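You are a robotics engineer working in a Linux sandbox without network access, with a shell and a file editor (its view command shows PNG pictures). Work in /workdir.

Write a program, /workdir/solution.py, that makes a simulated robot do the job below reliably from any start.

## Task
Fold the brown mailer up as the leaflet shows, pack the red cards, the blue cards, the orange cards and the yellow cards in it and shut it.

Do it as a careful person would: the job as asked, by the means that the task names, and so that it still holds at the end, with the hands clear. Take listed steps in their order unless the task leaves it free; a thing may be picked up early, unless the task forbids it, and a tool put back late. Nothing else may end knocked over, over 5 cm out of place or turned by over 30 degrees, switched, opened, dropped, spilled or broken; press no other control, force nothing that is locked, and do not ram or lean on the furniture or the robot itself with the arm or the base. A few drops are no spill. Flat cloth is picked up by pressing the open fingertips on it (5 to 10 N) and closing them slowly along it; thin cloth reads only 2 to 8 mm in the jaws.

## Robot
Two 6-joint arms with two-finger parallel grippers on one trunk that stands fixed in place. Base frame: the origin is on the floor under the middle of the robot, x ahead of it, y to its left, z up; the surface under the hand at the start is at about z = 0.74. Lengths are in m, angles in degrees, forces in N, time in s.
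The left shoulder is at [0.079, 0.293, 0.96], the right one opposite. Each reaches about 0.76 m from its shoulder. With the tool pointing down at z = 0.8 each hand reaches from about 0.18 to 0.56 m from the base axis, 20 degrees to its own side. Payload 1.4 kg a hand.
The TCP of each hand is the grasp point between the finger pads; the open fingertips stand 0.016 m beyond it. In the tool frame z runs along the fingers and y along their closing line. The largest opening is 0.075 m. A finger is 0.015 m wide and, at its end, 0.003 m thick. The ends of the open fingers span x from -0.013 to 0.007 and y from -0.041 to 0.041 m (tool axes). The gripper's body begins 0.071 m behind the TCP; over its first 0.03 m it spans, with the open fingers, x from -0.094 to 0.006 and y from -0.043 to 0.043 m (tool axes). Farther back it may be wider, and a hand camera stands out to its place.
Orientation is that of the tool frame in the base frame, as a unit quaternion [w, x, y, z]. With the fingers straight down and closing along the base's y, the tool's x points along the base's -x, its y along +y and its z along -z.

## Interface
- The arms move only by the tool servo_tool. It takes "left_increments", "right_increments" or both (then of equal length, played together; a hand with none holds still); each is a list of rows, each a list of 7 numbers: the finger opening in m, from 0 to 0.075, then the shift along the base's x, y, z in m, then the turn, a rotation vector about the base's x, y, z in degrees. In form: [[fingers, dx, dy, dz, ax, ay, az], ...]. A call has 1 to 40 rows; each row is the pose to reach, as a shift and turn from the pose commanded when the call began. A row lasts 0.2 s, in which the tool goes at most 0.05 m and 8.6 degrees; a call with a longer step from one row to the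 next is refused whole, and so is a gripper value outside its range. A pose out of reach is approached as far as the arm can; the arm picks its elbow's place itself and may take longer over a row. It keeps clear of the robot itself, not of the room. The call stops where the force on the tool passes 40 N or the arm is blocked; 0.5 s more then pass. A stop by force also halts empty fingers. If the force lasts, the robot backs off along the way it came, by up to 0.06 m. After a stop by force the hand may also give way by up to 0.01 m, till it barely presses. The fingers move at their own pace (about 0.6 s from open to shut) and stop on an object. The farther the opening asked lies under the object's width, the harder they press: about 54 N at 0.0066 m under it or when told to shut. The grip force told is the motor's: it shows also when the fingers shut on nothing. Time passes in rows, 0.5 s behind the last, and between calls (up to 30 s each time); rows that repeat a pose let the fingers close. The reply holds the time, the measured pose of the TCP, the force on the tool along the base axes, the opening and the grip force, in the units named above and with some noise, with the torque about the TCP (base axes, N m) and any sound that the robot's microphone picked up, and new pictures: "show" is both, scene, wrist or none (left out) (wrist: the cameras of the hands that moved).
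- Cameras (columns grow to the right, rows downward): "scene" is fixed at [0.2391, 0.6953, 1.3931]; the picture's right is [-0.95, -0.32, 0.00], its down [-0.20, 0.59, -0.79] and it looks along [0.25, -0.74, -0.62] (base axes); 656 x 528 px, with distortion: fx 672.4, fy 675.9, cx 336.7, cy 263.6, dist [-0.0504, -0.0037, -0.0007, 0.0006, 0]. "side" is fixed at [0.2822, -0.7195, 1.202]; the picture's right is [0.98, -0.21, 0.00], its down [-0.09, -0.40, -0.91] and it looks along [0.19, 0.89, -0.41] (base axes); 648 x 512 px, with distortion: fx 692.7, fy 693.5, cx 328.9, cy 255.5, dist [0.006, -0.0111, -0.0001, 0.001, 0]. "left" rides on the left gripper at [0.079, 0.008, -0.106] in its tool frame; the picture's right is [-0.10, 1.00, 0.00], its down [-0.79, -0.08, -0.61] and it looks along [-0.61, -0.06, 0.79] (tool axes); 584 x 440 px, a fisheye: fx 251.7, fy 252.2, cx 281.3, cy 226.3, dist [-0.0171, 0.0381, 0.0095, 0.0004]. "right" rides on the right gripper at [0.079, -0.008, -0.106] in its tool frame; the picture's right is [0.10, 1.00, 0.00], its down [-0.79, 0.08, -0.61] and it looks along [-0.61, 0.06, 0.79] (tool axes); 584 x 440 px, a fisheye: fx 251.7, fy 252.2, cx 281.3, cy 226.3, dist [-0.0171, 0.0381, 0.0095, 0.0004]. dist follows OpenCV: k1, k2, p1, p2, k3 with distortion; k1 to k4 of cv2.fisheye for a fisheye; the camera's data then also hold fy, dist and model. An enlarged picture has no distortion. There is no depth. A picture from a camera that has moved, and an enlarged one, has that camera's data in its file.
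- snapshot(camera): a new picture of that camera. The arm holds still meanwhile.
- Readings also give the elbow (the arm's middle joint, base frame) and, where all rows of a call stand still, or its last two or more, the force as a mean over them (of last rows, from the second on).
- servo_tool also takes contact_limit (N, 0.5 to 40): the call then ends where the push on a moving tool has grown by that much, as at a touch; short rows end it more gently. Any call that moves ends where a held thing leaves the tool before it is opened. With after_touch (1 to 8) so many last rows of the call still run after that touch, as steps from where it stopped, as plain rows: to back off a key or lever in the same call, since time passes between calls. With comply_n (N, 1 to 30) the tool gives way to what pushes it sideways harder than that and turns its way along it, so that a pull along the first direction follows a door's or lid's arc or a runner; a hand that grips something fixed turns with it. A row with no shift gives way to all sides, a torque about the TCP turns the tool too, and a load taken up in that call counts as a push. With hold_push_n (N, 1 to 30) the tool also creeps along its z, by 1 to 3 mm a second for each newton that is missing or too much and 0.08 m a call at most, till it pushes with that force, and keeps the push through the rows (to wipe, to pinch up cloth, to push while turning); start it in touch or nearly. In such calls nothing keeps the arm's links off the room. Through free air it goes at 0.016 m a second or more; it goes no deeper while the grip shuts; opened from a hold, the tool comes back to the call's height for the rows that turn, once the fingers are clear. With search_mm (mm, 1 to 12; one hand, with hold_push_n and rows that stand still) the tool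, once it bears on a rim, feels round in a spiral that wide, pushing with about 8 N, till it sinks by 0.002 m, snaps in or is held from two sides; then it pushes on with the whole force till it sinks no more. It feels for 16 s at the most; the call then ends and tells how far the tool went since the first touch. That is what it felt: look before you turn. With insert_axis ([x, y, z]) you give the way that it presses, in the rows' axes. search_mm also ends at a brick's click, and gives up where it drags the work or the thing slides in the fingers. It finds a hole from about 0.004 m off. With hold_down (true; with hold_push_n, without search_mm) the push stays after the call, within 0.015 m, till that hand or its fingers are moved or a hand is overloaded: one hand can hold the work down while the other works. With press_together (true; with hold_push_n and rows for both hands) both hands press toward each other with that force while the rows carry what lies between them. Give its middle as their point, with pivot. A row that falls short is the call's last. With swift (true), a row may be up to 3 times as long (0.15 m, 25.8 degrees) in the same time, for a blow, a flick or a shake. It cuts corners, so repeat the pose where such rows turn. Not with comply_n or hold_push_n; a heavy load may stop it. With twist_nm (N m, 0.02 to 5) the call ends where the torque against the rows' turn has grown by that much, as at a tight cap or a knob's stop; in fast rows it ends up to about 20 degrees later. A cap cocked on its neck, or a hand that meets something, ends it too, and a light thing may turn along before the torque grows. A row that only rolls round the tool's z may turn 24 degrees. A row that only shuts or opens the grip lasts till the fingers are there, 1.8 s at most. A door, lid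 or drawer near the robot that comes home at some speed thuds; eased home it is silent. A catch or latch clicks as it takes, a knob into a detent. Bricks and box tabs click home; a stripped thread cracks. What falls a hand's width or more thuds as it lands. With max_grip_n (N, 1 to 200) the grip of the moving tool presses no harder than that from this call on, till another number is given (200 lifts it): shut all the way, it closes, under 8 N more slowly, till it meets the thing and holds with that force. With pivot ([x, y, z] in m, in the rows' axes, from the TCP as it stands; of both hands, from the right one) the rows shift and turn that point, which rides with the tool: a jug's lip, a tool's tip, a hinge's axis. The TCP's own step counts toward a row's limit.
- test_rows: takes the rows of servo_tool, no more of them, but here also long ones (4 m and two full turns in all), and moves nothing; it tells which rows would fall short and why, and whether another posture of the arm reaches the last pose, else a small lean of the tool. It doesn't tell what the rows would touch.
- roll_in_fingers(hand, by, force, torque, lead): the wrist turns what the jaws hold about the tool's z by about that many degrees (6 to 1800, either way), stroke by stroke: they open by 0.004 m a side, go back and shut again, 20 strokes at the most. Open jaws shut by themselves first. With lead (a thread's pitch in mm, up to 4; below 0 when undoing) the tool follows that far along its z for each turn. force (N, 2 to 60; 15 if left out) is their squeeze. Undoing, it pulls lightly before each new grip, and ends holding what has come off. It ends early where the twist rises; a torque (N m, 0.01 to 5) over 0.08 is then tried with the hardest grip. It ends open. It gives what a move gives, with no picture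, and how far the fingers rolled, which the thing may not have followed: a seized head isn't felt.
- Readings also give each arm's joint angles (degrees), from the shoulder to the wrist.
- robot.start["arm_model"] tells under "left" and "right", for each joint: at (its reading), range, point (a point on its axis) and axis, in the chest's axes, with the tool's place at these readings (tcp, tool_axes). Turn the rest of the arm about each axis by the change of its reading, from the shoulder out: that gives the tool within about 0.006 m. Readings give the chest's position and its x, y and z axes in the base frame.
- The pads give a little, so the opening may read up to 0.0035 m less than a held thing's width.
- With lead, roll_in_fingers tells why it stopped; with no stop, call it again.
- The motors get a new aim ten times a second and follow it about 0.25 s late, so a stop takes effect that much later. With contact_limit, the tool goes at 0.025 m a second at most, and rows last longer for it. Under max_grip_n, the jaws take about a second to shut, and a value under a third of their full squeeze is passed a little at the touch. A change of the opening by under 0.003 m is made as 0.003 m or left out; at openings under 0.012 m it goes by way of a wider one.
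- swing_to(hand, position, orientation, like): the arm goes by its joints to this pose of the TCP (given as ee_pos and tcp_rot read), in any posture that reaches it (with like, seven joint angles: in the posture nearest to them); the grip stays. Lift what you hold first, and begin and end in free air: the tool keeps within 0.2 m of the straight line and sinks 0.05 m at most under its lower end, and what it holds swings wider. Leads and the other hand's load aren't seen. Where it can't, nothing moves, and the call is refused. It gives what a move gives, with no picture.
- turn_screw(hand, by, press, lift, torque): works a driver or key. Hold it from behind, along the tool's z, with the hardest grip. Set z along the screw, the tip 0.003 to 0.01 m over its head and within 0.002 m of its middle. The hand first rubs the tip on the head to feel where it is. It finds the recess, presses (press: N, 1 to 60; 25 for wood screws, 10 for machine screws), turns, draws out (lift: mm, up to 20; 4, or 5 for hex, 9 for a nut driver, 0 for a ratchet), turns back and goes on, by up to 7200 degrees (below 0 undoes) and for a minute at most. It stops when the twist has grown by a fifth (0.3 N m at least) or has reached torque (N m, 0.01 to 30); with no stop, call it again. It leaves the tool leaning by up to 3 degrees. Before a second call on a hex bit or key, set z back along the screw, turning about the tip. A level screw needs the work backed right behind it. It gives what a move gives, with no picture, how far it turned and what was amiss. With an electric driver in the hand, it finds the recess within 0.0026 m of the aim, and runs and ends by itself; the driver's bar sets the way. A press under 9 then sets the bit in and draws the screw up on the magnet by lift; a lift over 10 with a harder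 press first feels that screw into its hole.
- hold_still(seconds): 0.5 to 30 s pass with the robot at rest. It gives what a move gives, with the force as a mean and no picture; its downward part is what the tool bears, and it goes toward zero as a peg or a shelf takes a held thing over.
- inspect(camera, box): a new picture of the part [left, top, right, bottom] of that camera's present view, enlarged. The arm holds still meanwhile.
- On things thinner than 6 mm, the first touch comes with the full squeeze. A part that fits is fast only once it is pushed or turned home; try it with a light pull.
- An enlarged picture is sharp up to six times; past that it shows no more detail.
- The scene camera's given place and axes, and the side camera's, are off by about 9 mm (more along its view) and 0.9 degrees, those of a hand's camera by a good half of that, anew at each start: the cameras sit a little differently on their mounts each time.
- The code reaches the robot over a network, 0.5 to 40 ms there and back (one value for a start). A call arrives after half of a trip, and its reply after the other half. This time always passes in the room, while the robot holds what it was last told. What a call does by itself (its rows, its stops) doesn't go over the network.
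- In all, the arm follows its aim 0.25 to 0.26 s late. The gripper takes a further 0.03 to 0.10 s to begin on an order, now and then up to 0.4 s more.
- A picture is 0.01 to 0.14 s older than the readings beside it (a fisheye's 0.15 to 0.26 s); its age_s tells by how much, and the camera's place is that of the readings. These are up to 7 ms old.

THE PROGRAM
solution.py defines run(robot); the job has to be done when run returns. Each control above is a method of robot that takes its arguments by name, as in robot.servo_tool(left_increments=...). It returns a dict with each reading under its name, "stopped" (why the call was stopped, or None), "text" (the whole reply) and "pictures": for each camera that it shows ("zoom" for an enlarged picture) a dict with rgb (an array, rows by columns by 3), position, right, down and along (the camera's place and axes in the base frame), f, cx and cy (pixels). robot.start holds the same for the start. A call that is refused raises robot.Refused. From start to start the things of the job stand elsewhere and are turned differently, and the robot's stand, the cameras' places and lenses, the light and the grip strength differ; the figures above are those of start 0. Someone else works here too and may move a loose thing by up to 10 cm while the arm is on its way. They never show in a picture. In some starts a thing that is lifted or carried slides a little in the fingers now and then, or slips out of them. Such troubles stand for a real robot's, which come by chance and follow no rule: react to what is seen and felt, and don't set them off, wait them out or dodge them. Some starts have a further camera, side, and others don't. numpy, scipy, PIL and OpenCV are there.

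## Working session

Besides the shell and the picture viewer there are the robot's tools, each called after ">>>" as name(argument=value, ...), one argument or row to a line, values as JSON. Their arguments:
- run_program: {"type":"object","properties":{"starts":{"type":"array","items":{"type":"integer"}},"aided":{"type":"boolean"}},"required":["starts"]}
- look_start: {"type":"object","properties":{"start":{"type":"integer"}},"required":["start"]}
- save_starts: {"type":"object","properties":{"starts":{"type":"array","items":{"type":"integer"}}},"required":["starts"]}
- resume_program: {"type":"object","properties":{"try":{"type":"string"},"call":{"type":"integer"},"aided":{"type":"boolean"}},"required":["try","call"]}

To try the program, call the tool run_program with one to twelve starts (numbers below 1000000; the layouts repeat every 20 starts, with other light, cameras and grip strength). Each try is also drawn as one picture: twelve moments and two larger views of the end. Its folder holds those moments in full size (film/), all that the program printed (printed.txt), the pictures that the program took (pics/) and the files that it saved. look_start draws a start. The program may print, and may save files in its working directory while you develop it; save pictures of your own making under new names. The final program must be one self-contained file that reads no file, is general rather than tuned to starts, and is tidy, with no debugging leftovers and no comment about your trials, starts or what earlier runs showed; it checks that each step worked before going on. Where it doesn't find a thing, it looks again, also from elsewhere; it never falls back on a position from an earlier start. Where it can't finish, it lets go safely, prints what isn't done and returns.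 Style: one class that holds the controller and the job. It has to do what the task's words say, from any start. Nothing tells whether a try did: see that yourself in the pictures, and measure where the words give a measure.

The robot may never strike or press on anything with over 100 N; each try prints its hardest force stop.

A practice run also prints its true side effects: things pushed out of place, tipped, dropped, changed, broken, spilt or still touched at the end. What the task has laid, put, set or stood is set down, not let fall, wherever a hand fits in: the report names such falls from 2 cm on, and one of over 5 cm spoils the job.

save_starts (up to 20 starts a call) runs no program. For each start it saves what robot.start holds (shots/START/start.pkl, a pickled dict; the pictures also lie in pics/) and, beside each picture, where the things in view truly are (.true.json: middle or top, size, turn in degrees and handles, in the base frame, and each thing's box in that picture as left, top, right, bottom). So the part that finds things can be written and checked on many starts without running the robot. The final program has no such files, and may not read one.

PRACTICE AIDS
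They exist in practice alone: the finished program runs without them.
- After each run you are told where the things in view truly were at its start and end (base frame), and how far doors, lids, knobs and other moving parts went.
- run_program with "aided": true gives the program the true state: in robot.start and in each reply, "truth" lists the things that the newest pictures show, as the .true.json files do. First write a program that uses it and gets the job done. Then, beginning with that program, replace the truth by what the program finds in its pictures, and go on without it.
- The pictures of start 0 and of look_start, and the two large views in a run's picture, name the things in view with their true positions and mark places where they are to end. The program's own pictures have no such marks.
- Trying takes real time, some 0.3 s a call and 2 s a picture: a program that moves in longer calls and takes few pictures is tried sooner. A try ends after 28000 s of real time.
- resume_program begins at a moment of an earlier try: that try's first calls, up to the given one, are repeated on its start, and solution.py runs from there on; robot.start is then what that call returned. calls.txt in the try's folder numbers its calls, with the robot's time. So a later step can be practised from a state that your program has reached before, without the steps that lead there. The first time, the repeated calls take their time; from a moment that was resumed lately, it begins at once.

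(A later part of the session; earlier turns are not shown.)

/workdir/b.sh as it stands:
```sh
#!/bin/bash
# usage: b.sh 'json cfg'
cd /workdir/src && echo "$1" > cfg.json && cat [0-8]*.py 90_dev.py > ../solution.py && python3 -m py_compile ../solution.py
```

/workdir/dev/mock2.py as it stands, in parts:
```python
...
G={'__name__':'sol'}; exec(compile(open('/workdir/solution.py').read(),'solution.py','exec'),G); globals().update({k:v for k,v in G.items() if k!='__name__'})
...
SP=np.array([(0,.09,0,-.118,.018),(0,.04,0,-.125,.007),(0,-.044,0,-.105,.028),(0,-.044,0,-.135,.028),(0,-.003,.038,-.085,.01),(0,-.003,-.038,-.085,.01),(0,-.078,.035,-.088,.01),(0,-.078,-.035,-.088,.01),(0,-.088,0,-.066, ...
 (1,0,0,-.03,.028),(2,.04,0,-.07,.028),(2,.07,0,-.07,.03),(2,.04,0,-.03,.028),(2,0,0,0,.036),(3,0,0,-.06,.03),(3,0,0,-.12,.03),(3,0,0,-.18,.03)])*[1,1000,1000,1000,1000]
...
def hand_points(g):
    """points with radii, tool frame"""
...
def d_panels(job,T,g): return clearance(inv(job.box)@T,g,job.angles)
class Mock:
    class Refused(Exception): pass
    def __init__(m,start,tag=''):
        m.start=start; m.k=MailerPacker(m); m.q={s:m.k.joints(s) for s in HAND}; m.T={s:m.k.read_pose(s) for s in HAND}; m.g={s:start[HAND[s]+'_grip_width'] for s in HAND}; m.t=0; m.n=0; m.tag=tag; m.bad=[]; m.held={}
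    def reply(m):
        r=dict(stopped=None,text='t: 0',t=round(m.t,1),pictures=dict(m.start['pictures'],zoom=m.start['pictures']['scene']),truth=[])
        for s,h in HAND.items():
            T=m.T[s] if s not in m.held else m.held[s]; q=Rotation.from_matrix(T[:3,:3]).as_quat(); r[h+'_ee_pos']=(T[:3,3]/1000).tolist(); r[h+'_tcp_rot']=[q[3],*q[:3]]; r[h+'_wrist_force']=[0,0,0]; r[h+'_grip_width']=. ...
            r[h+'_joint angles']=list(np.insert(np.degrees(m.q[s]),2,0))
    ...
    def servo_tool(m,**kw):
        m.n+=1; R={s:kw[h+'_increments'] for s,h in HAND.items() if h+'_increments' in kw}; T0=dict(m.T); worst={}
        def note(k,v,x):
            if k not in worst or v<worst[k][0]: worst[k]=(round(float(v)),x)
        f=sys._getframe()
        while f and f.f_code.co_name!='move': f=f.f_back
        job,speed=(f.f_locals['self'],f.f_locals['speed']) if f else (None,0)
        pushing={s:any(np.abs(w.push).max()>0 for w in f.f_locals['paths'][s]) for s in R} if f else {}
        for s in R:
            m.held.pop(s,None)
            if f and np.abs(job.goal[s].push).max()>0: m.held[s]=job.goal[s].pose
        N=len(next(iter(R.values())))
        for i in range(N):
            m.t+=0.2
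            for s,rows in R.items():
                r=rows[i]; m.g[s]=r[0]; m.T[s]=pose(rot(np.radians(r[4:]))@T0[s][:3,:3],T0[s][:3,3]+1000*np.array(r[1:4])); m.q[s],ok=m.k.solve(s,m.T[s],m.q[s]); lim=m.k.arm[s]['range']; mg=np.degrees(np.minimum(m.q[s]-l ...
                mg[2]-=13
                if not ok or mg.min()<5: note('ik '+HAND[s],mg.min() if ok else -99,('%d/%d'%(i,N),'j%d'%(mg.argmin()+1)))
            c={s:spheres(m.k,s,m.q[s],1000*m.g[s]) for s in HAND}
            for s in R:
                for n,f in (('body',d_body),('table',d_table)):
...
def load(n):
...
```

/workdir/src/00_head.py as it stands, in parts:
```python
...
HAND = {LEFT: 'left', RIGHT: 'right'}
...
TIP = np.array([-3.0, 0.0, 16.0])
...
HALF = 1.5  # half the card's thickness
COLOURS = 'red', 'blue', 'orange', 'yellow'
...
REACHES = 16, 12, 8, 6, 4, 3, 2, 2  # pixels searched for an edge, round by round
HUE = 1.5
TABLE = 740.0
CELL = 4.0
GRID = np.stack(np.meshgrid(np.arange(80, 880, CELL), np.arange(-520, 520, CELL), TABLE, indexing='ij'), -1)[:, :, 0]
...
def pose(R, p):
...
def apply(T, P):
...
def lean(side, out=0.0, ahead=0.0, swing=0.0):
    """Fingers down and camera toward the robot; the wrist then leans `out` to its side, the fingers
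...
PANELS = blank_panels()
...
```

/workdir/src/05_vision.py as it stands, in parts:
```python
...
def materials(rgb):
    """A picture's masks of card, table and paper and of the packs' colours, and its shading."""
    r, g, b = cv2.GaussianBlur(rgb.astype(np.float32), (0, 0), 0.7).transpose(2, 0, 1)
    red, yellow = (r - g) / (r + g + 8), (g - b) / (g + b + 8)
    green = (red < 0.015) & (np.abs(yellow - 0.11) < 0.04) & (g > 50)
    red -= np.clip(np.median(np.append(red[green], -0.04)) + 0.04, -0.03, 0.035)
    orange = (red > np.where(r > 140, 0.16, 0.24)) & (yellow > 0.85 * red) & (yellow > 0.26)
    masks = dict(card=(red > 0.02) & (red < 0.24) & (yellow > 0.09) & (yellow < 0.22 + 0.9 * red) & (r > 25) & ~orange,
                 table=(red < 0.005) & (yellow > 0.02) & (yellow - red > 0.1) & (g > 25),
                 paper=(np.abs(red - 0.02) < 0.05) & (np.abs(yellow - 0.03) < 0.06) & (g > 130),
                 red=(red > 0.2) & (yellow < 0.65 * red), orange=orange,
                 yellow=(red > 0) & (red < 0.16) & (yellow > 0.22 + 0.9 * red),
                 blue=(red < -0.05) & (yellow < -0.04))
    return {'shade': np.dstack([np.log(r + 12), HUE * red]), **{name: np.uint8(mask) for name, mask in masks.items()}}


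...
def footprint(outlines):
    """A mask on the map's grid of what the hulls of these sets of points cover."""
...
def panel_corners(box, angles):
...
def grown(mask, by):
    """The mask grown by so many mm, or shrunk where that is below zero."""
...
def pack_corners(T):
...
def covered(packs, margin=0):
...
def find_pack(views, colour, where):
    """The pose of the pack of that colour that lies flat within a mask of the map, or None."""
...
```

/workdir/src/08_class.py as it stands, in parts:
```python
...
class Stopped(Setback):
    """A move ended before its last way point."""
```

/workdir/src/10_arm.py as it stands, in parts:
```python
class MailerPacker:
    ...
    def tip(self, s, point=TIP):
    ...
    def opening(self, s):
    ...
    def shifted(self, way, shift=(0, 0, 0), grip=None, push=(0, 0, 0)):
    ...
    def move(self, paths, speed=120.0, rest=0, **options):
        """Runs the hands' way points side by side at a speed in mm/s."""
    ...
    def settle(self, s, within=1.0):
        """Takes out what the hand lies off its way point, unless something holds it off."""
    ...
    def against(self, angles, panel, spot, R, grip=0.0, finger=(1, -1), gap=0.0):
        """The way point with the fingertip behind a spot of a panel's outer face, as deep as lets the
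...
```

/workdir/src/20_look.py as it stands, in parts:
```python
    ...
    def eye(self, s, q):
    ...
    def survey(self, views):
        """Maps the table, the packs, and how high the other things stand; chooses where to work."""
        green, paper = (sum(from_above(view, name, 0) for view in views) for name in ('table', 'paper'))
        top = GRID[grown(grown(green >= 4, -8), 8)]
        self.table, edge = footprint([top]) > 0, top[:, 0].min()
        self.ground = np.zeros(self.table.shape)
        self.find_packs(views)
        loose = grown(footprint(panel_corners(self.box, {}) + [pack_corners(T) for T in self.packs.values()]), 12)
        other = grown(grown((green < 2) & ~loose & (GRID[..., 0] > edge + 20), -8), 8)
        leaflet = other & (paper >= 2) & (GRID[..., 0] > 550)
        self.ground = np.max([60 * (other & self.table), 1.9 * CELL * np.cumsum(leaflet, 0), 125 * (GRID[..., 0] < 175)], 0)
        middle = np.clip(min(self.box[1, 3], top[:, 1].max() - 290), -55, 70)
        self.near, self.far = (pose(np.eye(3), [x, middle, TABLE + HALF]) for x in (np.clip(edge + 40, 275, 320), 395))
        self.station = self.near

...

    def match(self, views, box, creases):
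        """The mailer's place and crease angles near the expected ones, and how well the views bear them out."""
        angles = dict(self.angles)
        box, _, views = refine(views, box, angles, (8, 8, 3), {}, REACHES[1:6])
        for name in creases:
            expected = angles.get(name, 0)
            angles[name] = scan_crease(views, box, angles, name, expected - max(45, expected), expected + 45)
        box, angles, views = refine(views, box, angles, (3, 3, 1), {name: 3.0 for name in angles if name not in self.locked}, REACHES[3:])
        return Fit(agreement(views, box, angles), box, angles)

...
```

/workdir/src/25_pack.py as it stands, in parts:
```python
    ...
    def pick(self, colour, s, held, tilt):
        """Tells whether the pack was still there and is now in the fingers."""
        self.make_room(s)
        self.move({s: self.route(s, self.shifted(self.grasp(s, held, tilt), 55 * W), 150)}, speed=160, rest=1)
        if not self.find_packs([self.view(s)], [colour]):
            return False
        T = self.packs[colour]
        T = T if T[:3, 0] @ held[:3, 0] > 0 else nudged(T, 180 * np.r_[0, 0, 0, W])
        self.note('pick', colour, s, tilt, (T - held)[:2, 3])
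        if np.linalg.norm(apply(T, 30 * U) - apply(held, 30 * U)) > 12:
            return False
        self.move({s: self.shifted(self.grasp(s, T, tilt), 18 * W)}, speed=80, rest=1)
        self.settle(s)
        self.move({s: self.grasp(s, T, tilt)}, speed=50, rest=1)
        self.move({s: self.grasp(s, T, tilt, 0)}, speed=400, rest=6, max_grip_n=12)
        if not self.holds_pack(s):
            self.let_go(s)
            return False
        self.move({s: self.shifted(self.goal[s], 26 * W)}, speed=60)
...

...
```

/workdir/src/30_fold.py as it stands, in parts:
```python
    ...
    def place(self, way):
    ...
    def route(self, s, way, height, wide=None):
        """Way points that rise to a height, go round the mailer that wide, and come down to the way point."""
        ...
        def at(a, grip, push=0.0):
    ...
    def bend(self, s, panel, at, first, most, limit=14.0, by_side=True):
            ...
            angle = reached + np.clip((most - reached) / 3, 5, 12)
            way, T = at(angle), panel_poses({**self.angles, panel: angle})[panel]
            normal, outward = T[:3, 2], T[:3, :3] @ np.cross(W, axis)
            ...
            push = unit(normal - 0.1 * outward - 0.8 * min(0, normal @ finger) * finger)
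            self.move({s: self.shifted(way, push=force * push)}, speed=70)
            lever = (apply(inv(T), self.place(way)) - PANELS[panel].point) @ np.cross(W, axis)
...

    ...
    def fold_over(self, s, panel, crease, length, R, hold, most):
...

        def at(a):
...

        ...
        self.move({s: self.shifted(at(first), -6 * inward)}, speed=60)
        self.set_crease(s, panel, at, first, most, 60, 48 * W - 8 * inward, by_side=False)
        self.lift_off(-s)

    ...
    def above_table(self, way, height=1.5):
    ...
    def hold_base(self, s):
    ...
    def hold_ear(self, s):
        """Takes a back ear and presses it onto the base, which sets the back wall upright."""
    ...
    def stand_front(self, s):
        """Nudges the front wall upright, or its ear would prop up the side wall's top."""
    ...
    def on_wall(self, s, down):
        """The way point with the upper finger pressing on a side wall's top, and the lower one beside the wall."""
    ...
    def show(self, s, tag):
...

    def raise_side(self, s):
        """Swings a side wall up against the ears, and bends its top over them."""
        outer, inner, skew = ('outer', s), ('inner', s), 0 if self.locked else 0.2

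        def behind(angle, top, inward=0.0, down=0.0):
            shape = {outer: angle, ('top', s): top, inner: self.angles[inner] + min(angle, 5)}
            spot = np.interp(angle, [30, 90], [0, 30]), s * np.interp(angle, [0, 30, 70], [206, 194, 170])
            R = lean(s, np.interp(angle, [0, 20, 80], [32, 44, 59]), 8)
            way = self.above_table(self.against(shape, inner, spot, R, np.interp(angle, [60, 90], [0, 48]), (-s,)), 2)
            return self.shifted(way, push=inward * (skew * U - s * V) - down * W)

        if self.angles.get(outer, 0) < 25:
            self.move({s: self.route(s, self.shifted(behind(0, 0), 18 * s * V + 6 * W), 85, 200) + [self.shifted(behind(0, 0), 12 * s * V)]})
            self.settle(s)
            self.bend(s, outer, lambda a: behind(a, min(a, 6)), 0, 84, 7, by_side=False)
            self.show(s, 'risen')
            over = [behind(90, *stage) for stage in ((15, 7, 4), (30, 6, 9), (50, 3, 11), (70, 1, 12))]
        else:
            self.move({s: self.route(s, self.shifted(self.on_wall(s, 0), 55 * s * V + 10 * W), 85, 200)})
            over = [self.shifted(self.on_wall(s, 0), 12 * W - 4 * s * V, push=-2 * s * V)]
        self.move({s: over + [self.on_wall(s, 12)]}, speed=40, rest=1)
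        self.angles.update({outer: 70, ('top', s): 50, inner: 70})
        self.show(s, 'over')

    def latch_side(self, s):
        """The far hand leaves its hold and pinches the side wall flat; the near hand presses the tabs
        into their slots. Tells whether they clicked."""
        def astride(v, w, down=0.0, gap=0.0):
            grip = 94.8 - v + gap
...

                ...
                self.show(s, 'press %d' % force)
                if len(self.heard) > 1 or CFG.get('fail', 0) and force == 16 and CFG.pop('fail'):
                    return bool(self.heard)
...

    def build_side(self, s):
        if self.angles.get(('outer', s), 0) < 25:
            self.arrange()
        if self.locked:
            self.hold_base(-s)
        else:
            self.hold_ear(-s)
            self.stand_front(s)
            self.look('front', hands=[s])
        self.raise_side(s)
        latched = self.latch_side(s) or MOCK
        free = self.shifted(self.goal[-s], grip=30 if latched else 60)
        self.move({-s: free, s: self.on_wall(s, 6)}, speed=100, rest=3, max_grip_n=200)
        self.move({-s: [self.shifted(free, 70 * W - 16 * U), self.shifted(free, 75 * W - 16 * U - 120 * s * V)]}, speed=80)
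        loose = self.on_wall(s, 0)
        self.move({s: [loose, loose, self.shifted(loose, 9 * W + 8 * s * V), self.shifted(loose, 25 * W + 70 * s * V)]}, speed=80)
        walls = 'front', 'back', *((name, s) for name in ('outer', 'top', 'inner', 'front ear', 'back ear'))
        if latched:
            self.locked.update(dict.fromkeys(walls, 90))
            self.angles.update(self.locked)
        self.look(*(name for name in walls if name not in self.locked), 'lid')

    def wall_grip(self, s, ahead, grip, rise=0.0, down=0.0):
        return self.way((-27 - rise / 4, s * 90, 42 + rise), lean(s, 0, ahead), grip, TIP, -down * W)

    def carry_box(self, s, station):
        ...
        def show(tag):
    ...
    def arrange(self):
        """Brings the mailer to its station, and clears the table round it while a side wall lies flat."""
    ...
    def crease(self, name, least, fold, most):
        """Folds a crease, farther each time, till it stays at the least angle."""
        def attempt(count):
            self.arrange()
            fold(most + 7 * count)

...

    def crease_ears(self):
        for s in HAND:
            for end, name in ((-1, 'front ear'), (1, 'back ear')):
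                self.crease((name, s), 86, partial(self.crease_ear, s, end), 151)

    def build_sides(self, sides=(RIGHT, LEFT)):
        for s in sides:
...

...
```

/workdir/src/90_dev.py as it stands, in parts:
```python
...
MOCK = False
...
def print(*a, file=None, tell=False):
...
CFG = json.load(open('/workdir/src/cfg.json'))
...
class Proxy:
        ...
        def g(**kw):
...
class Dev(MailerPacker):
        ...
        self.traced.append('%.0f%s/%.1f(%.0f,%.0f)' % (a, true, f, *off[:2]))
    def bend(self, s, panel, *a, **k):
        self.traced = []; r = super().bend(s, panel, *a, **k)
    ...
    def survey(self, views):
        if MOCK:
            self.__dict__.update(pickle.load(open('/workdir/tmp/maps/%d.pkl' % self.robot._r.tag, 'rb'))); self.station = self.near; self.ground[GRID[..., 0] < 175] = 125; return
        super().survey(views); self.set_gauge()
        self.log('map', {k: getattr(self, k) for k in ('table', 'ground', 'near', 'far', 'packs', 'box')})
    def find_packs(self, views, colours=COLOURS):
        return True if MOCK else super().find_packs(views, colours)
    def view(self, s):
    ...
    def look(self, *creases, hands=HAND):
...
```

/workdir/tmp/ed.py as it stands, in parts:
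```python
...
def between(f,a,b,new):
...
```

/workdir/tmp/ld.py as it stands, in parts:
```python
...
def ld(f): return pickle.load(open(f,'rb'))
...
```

```bash
cd /workdir; sed -n '90,140p' dev/mock2.py; cat tmp/mockall.sh; python3 - <<'E'
import sys; sys.path.insert(0,'/workdir/tmp')
from ld import *
for k in range(20):
    m=ld(f'tmp/maps/{k}.pkl'); P=GRID[m['table']]; print(k,P[:,0].min(),P[:,1].max(),m['near'][1,3].round(),end=' | ')
E
grep -h "B w" runs/094_start[05]/log.txt | cut -c1-260
```

```text
                if f.f_code.co_filename=='solution.py' and f.f_code.co_name not in('g','play','move','run'): where.append('%s:%d'%(f.f_code.co_name,f.f_lineno))
                f=f.f_back
            m.bad.append(worst); print('!!',m.tag,'call',m.n,where[::-1],worst,file=sys.stderr)
        return m.reply()
    def other(m,**kw): m.n+=1; return m.reply()
    snapshot=inspect=hold_still=test_rows=other
def load(n):
    import glob
    st=pickle.load(open('/workdir/shots/%d/start.pkl'%n,'rb')); T={}
    for f in glob.glob('/workdir/shots/%d/pics/*.true.json'%n):
        d=json.load(open(f))
        for t in (d if isinstance(d,list) else d.get('things',d)): T[t['name']]=t
    st['truth']=list(T.values()); return st
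if __name__=='__main__':
    os.chdir('/workdir/tmp'); G['CFG'].pop('resume',None); G['CFG'].pop('cal',None); G['CFG']['steps']=G['CFG'].get('before',[])+G['CFG']['steps']
    for n in (range(20) if sys.argv[1]=='all' else map(int,sys.argv[1].split(','))):
        m=Mock(load(n),n)
        with contextlib.redirect_stdout(io.StringIO()) as o: G['run'](m)
        if '-v' in sys.argv: print(o.getvalue())
    print('dry run done: %d calls %.0f s'%(m.n,m.t))
cd /workdir
python3 dev/mock2.py ${1:-0,1,2,3,4,5,6,7,8,9} -v > tmp/a.txt 2>&1 & python3 dev/mock2.py ${2:-10,11,12,13,14,15,16,17,18,19} -v > tmp/b.txt 2>&1; wait
cat tmp/a.txt tmp/b.txt | grep -v '^pick\|^$\|^opening\|^!!\|^pinch\|^dry' | tr '\n' ';' | sed 's/END t [0-9]*;/\n/g; s/  */ /g; s/\.[0-9]*//g' | cut -c1-600; grep -h '^!!' tmp/a.txt tmp/b.txt | grep -v "'park:" | cut -c1-200 | head -20
0 172.0 328.0 -13.0 | 1 120.0 280.0 -10.0 | 2 220.0 228.0 -55.0 | 3 172.0 228.0 -55.0 | 4 120.0 276.0 -55.0 | 5 172.0 276.0 -12.0 | 6 120.0 328.0 29.0 | 7 120.0 328.0 -1.0 | 8 120.0 328.0 28.0 | 9 120.0 276.0 -31.0 | 10 120.0 376.0 70.0 | 11 272.0 376.0 70.0 | 12 272.0 376.0 23.0 | 13 120.0 328.0 38.0 | 14 220.0 276.0 -12.0 | 15 136.0 376.0 70.0 | 16 172.0 228.0 -55.0 | 17 264.0 384.0 50.0 | 18 196.0 176.0 -55.0 | 19 172.0 328.0 38.0 |   B wL 16/0.7(4,6) 17/1.7(4,5) 17/2.7(4,4) 21/3.6(4,4) 29/4.4(5,5) 41/5.2(5,5) 84/3.6(5,2) 102/2.4(5,5) 112/2.7(5,4) 125/1.5(3,1) 132/2.0(3,0) 137/2.6(3,0) 142/2.0(3,-0) 146/1.8(3,-0) 150/1.0(4,-1) 154/0.9(3,-1)
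  B wR 18/0.4(1,-4) 23/1.1(1,-4) 24/2.0(1,-3) 25/3.0(1,-3) 29/3.9(1,-3) 37/4.7(2,-3) 62/4.2(4,-1) 89/2.9(3,-3) 100/3.1(3,-3) 114/1.9(3,-2) 124/2.5(3,-1) 135/1.4(3,-1) 140/1.1(3,-1) 142/2.2(3,-0) 144/2.9(2,0) 149/3.1(0,1) 156/1.9(0,2)
  B wL 18/0.6(3,5) 19/1.5(3,5) 22/2.4(3,5) 26/3.4(3,5) 30/4.4(3,5) 38/5.5(3,6) 79/4.2(5,2) 100/3.0(4,5) 112/3.6(4,5) 125/3.1(2,4) 134/3.3(2,4) 141/3.0(2,3) 145/2.6(3,2) 148/2.4(3,2) 151/2.7(3,2) 155/2.5(2,1)
  B wR 16/0.6(2,-5) 17/1.6(2,-4) 19/2.6(2,-5) 21/3.6(2,-5) 26/4.5(2,-5) 30/5.6(2,-6) 39/6.6(3,-5) 94/4.0(7,-0) 111/2.1(6,-5) 121/1.8(6,-4) 130/2.0(6,-4) 136/1.5(5,-3) 139/1.4(6,-3) 142/0.8(6,-3) 143/0.9(6,-3) 145/0.8(6,-3) 146/0.9(6,-3) 147/1.0(6,-2) 149/0.9(6
```

```bash
cd /workdir; python3 - <<'E'
import sys; sys.path.insert(0,'tmp'); from ed import *
s=open('dev/mock2.py').read()
s=s.replace("class Mock:","""def things(n):
    P=GRID[pickle.load(open('/workdir/tmp/maps/%d.pkl'%n,'rb'))['table']]; x=447+50*round((P[:,0].min()-120+4)/50); y=-290+50*round((P[:,1].max()-377)/50)
    return np.array([(x+a,y+b,6,794) for a,b in((-50,50),(50,50),(0,0),(-50,-50),(50,-50))]+[(x+a,y+b,20,770) for a,b in((-187,-42),(-259,-43),(-125,2),(-191,32),(-263,30))])
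def d_things(C,T,g,c):
    H=hand_points(round(g)); P=np.vstack([apply(T,H[:,:3]),c]); r=np.r_[H[:,3],SP[:,4]]
    a=np.linalg.norm(P[:,None,:2]-C[:,:2],axis=-1)-C[:,2]; b=P[:,2,None]-C[:,3]; d=np.hypot(np.maximum(a,0),np.maximum(b,0))+np.minimum(np.maximum(a,b),0)-r[:,None]
    i,k=np.unravel_index(d.argmin(),d.shape); return d.min(),('peg' if k<5 else 'roll',tuple(H[i,:3].round().astype(int).tolist()) if i<len(H) else int(i-len(H)))
class Mock:""")
s=s.replace("m.bad=[]; m.held={}","m.bad=[]; m.held={}; m.C=things(tag)")
s=s.replace("            for s in R:\n                if speed>=100","            for s in R:\n                if s<0 and m.T[s][1,3]<m.C[0,1]+190:\n                    d,j=d_things(m.C,m.T[s],1000*m.g[s],c[s])\n                    if d<14: note('THINGS'+'*'*int(pushing[s]),d,('%d/%d'%(i,N),j))\n                if speed>=100")
open('dev/mock2.py','w').write(s)
E
cat > tmp/mockall.sh <<'E'
cd /workdir; export OMP_NUM_THREADS=1
python3 dev/mock2.py ${1:-0,1,2,3,4,5,6,7,8,9} -v > tmp/a.txt 2>&1 & python3 dev/mock2.py ${2:-10,11,12,13,14,15,16,17,18,19} -v > tmp/b.txt 2>&1; wait
python3 - <<'P'
import re,collections
T=open('/workdir/tmp/a.txt').read()+open('/workdir/tmp/b.txt').read(); G=collections.defaultdict(dict); story=[]
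for l in T.split('\n'):
    if l.startswith('!!'):
        m=re.match(r"!! (\d+) call \d+ (\[.*?\]) (\{.*)",l); w=[x for x in eval(m[2]) if not x.startswith(('insist','attempt','<','crease:','bend'))]
        for k,v in eval(m[3]).items():
            key=(' '.join(w[-2:]),k,str(v[1][1:])[:44] if 'card' not in k else ''); G[key][m[1]]=min(v[0],G[key].get(m[1],99))
    elif re.match(r'\d+$',l): story.append('\n'+l+':')
    elif l.startswith(('shift','drag')): story.append(l[0]+l.split()[1][0])
    elif l.startswith(('SETBACK','CRASH','left','Trace','  File')) or 'Error' in l: story.append('<'+l[:150]+'>')
print(' '.join(story).replace('\n','| '))
for k,v in sorted(G.items()):
    if 'park' not in k[0] or 'ik' not in k[1]: print(*k,' '.join('%s:%d'%x for x in v.items()) if len(v)<7 else '%d layouts, min %d'%(len(v),min(v.values())))
P
E
./full.sh mock; time bash tmp/mockall.sh 0,6,12 4,7,5
```

```text
| 0: dy sb <SETBACK 397 j.pack_all() no hand can get at the yellow cards> | 6: sb so so sr | 12: sb dy <left crowding ['yellow']> sb sy dr sy | 4: sb sy sr do | 7: dy sy sr sb | 5: sb sr
build_side:1318 raise_side:1268 THINGS (('peg', (-11, -23, -48)),) 4:1
build_side:1318 raise_side:1268 THINGS (('peg', (-19, -29, -64)),) 7:1
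build_side:1318 raise_side:1268 THINGS (('peg', (-19, -41, -64)),) 6:9
build_side:1318 raise_side:1268 THINGS (('peg', (-63, -19, -39)),) 0:-3
build_side:1318 raise_side:1268 THINGS (('roll', (-22, -15, -30)),) 12:5
build_side:1318 raise_side:1270 THINGS (('peg', (-19, -41, -64)),) 4:-2 7:-2
build_side:1318 raise_side:1270 THINGS (('peg', (-56, -23, -48)),) 0:12
build_side:1318 raise_side:1270 THINGS (('peg', (-6, -41, -64)),) 4:4
build_side:1318 raise_side:1270 THINGS (('peg', (-71, -23, -48)),) 0:7
build_side:1319 latch_side:1303 THINGS* (('peg', (-44, 0, -160)),) 4:10 7:8
build_side:1319 latch_side:1303 THINGS* (('peg', (-44, 0, -185)),) 7:5
build_side:1319 latch_side:1303 THINGS* (('peg', 16),) 0:9
build_side:1319 latch_side:1303 THINGS* (('roll', 3),) 12:-1
build_sides:1493 build_side:1321 THINGS* (('peg', (-44, 0, -160)),) 7:9
build_sides:1493 build_side:1321 THINGS* (('roll', 3),) 12:4
build_sides:1493 build_side:1321 card left  0:-1 6:-1 12:-1 4:-1 7:-1 5:-1
build_sides:1493 build_side:1321 card right  0:-1 6:-1 12:-1 4:-1 7:-1 5:-1
crease_ear:1212 set_crease:1057 THINGS (('peg', (-94, -41, -64)),) 12:14
crease_ear:1212 set_crease:1057 THINGS (('peg', (-94, -41, -74)),) 12:11
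crease_ear:1212 set_crease:1058 card left  0:-1 6:-1 12:-1 4:-1 7:-1 5:-1
crease_ear:1212 set_crease:1058 card right  0:-1 6:-1 12:-1 4:-1 7:-1 5:-1
crease_ears:1489 crease_ear:1211 THINGS (('peg', (-94, -41, -74)),) 0:14
crease_ears:1489 crease_ear:1211 THINGS (('peg', (-94, -41, -84)),) 12:5
crease_ears:1489 crease_ear:1211 ik right ('j3',) 4:5
crease_front_wall:1115 fold_over:1076 ik right ('j3',) 4:3
crease_walls:1481 crease_back_wall:1195 card left  0:1 6:1 12:1 4:1 7:1 5:1
fold_over:1079 set_crease:1057 arms ((7, 8, 'held'),) 0:22 6:21 12:21 4:21 7:21 5:21
fold_over:1079 set_crease:1058 arms ((7, 8, 'held'),) 0:22 6:21 12:21 4:21 7:21 5:21
fold_over:1079 set_crease:1058 card left  0:-1 6:-1 12:-1 4:0 7:0 5:0
fold_over:1079 set_crease:1058 card right  0:-1 6:0 12:0 4:-1 7:-1 5:-1
fold_over:1079 set_crease:1062 arms ((7, 8, 'held'),) 0:21 6:21 12:20 4:21 7:21 5:21
lift_panel:1102 pinch_up:1020 THINGS* (('roll', (4, -56, -39)),) 12:-3
lift_panel:1102 pinch_up:1020 body right (9,) 0:24 6:28 12:27 4:22 7:25 5:24
raise_side:1269 settle:581 THINGS (('peg', (-63, -19, -39)),) 0:0
raise_side:1269 settle:581 THINGS (('peg', 10),) 4:0 7:2
raise_side:1269 settle:581 THINGS (('peg', 5),) 6:12
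raise_side:1269 settle:581 THINGS (('roll', 12),) 12:10
shift_pack:881 pick:835 ik right ('j4',) 4:3
shut:1524 set_crease:1058 card right  6:-1 12:-1 4:-1 7:-1 5:-1
swing_up:1517 raise_lid:1349 card left  6:0 12:-1 4:-1 7:-1 5:-1
swing_up:1517 raise_lid:1349 card right  6:4 12:4 4:4 7:4 5:4
real	1m12.772s
user	1m48.192s
sys	0m0.193s
```

```bash
cd /workdir; python3 - <<'E'
import sys; sys.path.insert(0,'tmp'); from ed import *
sub('H',"HUE = 1.5\n","")
sub('V',"HUE * red","1.5 * red")
sub('V',"and its shading.","and its shade and hue.")
# stations
between('L',"        top = GRID[grown(grown(green","    def match",'''        self.table = footprint([GRID[grown(grown(green >= 4, -8), 8)]]) > 0
        self.ground = np.zeros(self.table.shape)
        self.find_packs(views)
        loose = grown(footprint(panel_corners(self.box, {}) + [pack_corners(T) for T in self.packs.values()]), 12)
        other = grown(grown((green < 2) & ~loose & (GRID[..., 0] > GRID[self.table][:, 0].min() + 20), -8), 8)
        leaflet = other & (paper >= 2) & (GRID[..., 0] > 550)
        self.ground = np.max([60 * (other & self.table), 1.9 * CELL * np.cumsum(leaflet, 0), 125 * (GRID[..., 0] < 175)], 0)
        self.choose_stations()

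    def choose_stations(self):
        """The lid is creased near the robot and the walls farther out, both as far left as leaves the packs room."""
        top = GRID[self.table]
        near, middle = np.clip(top[:, 0].min() + 40, 275, 320), np.clip(top[:, 1].max() - 284, -52, 80)
        self.near, self.far = (pose(np.eye(3), [x, middle, TABLE + HALF]) for x in (near, 395))
        self.station = self.near

    def find_packs(self, views, colours=COLOURS, within=150):
        """Finds packs on the table, each near where it was last if that is known. Tells whether all were seen."""
        seen = True
        for colour in (colour for colour in colours if colour not in self.packed):
            near = covered([self.packs[colour]], within) if colour in self.packs else True
            T = find_pack(views, colour, self.table & (self.ground == 0) & near)
            if T is None:
                seen = False
            else:
                self.packs[colour] = T
        return seen

''')
sub('L',"and how high the other things stand; chooses where to work.","and how high the other things stand.")
sub('P',"self.find_packs([self.view(s)], [colour])","self.find_packs([self.view(s)], [colour], 40)")
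sub('D',"self.station = self.near; self.ground[","self.choose_stations(); self.ground[")
sub('D',"def find_packs(self, views, colours=COLOURS):\n        return True if MOCK else super().find_packs(views, colours)","def find_packs(self, *a):\n        if MOCK: return True\n        old = dict(self.packs); r = super().find_packs(*a)\n        for c in old:\n            if np.linalg.norm((old[c] - self.packs[c])[:2, 3]) > 10: print('WARN moved', c, old[c][:2, 3].round(), self.packs[c][:2, 3].round(), '#%d' % self.robot.n)\n        return r")
# bend
between('F',"    def bend(","            way, T = at",'''    def bend(self, s, panel, at, first, most, limit=14.0, by_side=True, by_edge=0):
        """Folds a crease with the way points at(angle), where the finger lies over the panel's side edge
        or its far edge. The arm is soft, so at each step it pushes as hard as it was pushed back at
        the last, square to the contact so as not to slip. Up to the angle `by_edge` the pad bears on
        the bare edge, and leads by force rather than by place. Gives the angle reached."""
        axis, reached, force = PANELS[panel].axis, first, 0.0
        self.move({s: at(first)}, speed=60)
        for _ in range(30):
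            step, extra = (5, 1.2) if reached < by_edge else (np.clip((most - reached) / 3, 5, 12), 0)
            angle = reached + step
''')
sub('F',"self.shifted(way, push=force * push)","self.shifted(way, push=(force + extra) * push)")
sub('F',"48 * W - 8 * inward, by_side=False)","48 * W - 8 * inward, by_side=False, by_edge=40)")
sub('F',"partial(self.crease_ear, s, end), 151)","partial(self.crease_ear, s, end), 157)")
sub('F',"fold(most + 7 * count)","fold(most + 5 * count)")
between('F',"    def raise_side","    def latch_side",'''    def raise_side(self, s):
        """Swings a side wall up against the ears and bends its top over them. Tells whether the finger ends on that top."""
        outer, top, inner = (('outer', s), ('top', s), ('inner', s))
        first, curl, skew = self.angles.get(outer, 0), self.angles.get(top, 0) + self.angles[inner], 0 if self.locked else 0.2

        def behind(angle, over=0.0, inward=0.0, down=0.0):
            R, grip = lean(s, np.interp(angle, [0, 20, 80], [32, 44, 59]), 8), np.interp(angle, [60, 90], [0, 48])
            if curl < 70:
                spot = np.interp(angle, [30, 90], [0, 30]), s * np.interp(angle, [0, 30, 70], [206, 194, 170])
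                way = self.against({outer: angle, top: over, inner: curl + min(angle, 5)}, inner, spot, R, grip, (-s,))
            else:
                way = self.against({outer: angle}, outer, (30, s * (141 - over / 4)), R, min(42, 3 * max(0, over - 6)), (-s,))
            return self.shifted(self.above_table(way, 2), push=inward * (skew * U - s * V) - down * W)

        ready = self.shifted(behind(first), (12 + first / 3) * s * V)
        self.move({s: self.route(s, self.shifted(ready, 6 * s * V + 6 * W), 85, 200) + [ready]})
        self.settle(s)
        self.bend(s, outer, lambda a: behind(a, min(a, 6)), first, 84, 8, by_side=False)
        self.show(s, 'risen')
        stages = (15, 7, 4), (30, 6, 9), (50, 3 if curl < 70 else 6, 11), (70, 1 if curl < 70 else 5, 12)
        self.move({s: [behind(90, *stage) for stage in stages] + [self.on_wall(s, 12)]}, speed=40, rest=1)
        self.show(s, 'over')
        _, v, w = self.tip(s, TIP - s * V * 21)
        on_top = s * v < 84 and w > 43 or MOCK
        self.angles.update({outer: 50, top: 50, inner: 65} if on_top else {outer: 45})
        return on_top

''')
sub('F',"""                if len(self.heard) > 1 or CFG""","""                if len(self.heard) > 1 or self.opening(-s) < 5 or CFG""")
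between('F',"    def build_side","    def wall_grip",'''    def build_side(self, s):
        self.arrange()
        if self.angles.get(('outer', s), 0) < 20:
            self.crease_ears([s], 76)
        if self.locked:
            self.hold_base(-s)
        else:
            self.hold_ear(-s)
            self.stand_front(s)
            self.look('front', hands=[s])
        walls = 'front', 'back', *((name, s) for name in ('outer', 'top', 'inner', 'front ear', 'back ear'))
        if not self.raise_side(s):
            raise Stopped('a side wall did not come up')
        latched = self.latch_side(s) or MOCK
        free = self.shifted(self.goal[-s], grip=30 if latched else 60)
        self.move({-s: free, s: self.on_wall(s, 6)}, speed=100, rest=3, max_grip_n=200)
        self.move({-s: [self.shifted(free, 70 * W - 16 * U), self.shifted(free, 75 * W - 16 * U - 120 * s * V)]}, speed=80)
        loose = self.on_wall(s, 0)
        self.move({s: [loose, loose, self.shifted(loose, 9 * W + 8 * s * V), self.shifted(loose, 25 * W + 70 * s * V)]}, speed=80)
        if latched:
            self.locked.update(dict.fromkeys(walls, 90))
            self.angles.update(self.locked)
        self.look(*(name for name in walls if name not in self.locked), 'lid')

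''')
between('F',"    def crease_ears","    def build_sides",'''    def crease_ears(self, sides=HAND, least=86):
        for s in sides:
            for end, name in ((-1, 'front ear'), (1, 'back ear')):
                self.crease((name, s), least, partial(self.crease_ear, s, end), 157)

''')
E
./full.sh mock; time bash tmp/mockall.sh | grep -v "set_crease.* card\|arms ((7, 8"
```

```text
| 0: dy so sy sb sr | 1: sb so sr | 2: sb dr | 3: sr sb | 4: sy sr do dy | 5: sb sr | 6: sb so so sr | 7: so dy sy sr sb | 8: sb dr so sr | 9: sy so sb dr so dr <SETBACK 461 j.pack_all() the red cards are not in the mailer> | 10: sy so sr sb | 11: sr dy | 12: dr dr sr <SETBACK 424 j.pack_all() the red cards are not in the mailer> | 13: sb sr sy | 14: db dy | 15: sb sr so dy | 16: sy sb do so so so so so so so dr sr | 17: db so dy | 18: do <left crowding ['red']> <left crowding ['red']> <left crowding ['red']> <left crowding ['red']> sr sr sr do do dy | 19: sr sb do
arrange:1479 slide:1138 body right (4,) 1:25
build_side:1332 raise_side:1282 THINGS (('peg', (-19, -41, -64)),) 10:9 15:9
build_sides:1507 build_side:1335 card left  20 layouts, min -1
build_sides:1507 build_side:1335 card right  20 layouts, min -1
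crease_ears:1503 crease_ear:1222 ik left ('j3',) 0:5 6:5 7:5 8:5 13:5 19:5
crease_ears:1503 crease_ear:1222 ik right ('j3',) 2:5 3:5 16:5 18:5
crease_front_wall:1126 fold_over:1087 ik right ('j3',) 2:4 3:4 16:4 18:4
crease_walls:1495 crease_back_wall:1206 card left  20 layouts, min 0
lift_panel:1113 pinch_up:1029 body right (9,) 9 layouts, min 22
pack:971 pick:844 ik left ('j3',) 19:4
pack:971 pick:844 ik right ('j4',) 4:3
raise_side:1283 settle:580 THINGS (('peg', 5),) 10:12 15:13
shift_pack:890 pick:852 ik right ('j3',) 10:1
shift_pack:894 drag_pack:919 THINGS* (('peg', (6, -41, -64)),) 4:5
swing_up:1531 raise_lid:1363 card left  18 layouts, min -1
swing_up:1531 raise_lid:1363 card right  9 layouts, min 4
swing_up:1531 raise_lid:1364 ik left ('j3',) 10:5 11:5 17:5
swing_up:1531 raise_lid:1368 ik left ('j3',) 10:2 11:2 15:2 17:2Traceback (most recent call last):
  File "<stdin>", line 84, in <module>
  File "/workdir/tmp/ed.py", line 6, in between
    s=open(f).read(); assert s.count(a)==1,(s.count(a),a); i=s.index(a); k=s.index(b,i+1) if b else len(s); open(f,'w').write(s[:i]+new+s[k:])
                             ^^^^^^^^^^^^^
AssertionError: (2, '    def build_side')

real	3m3.020s
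user	5m39.414s
sys	0m0.359s
```

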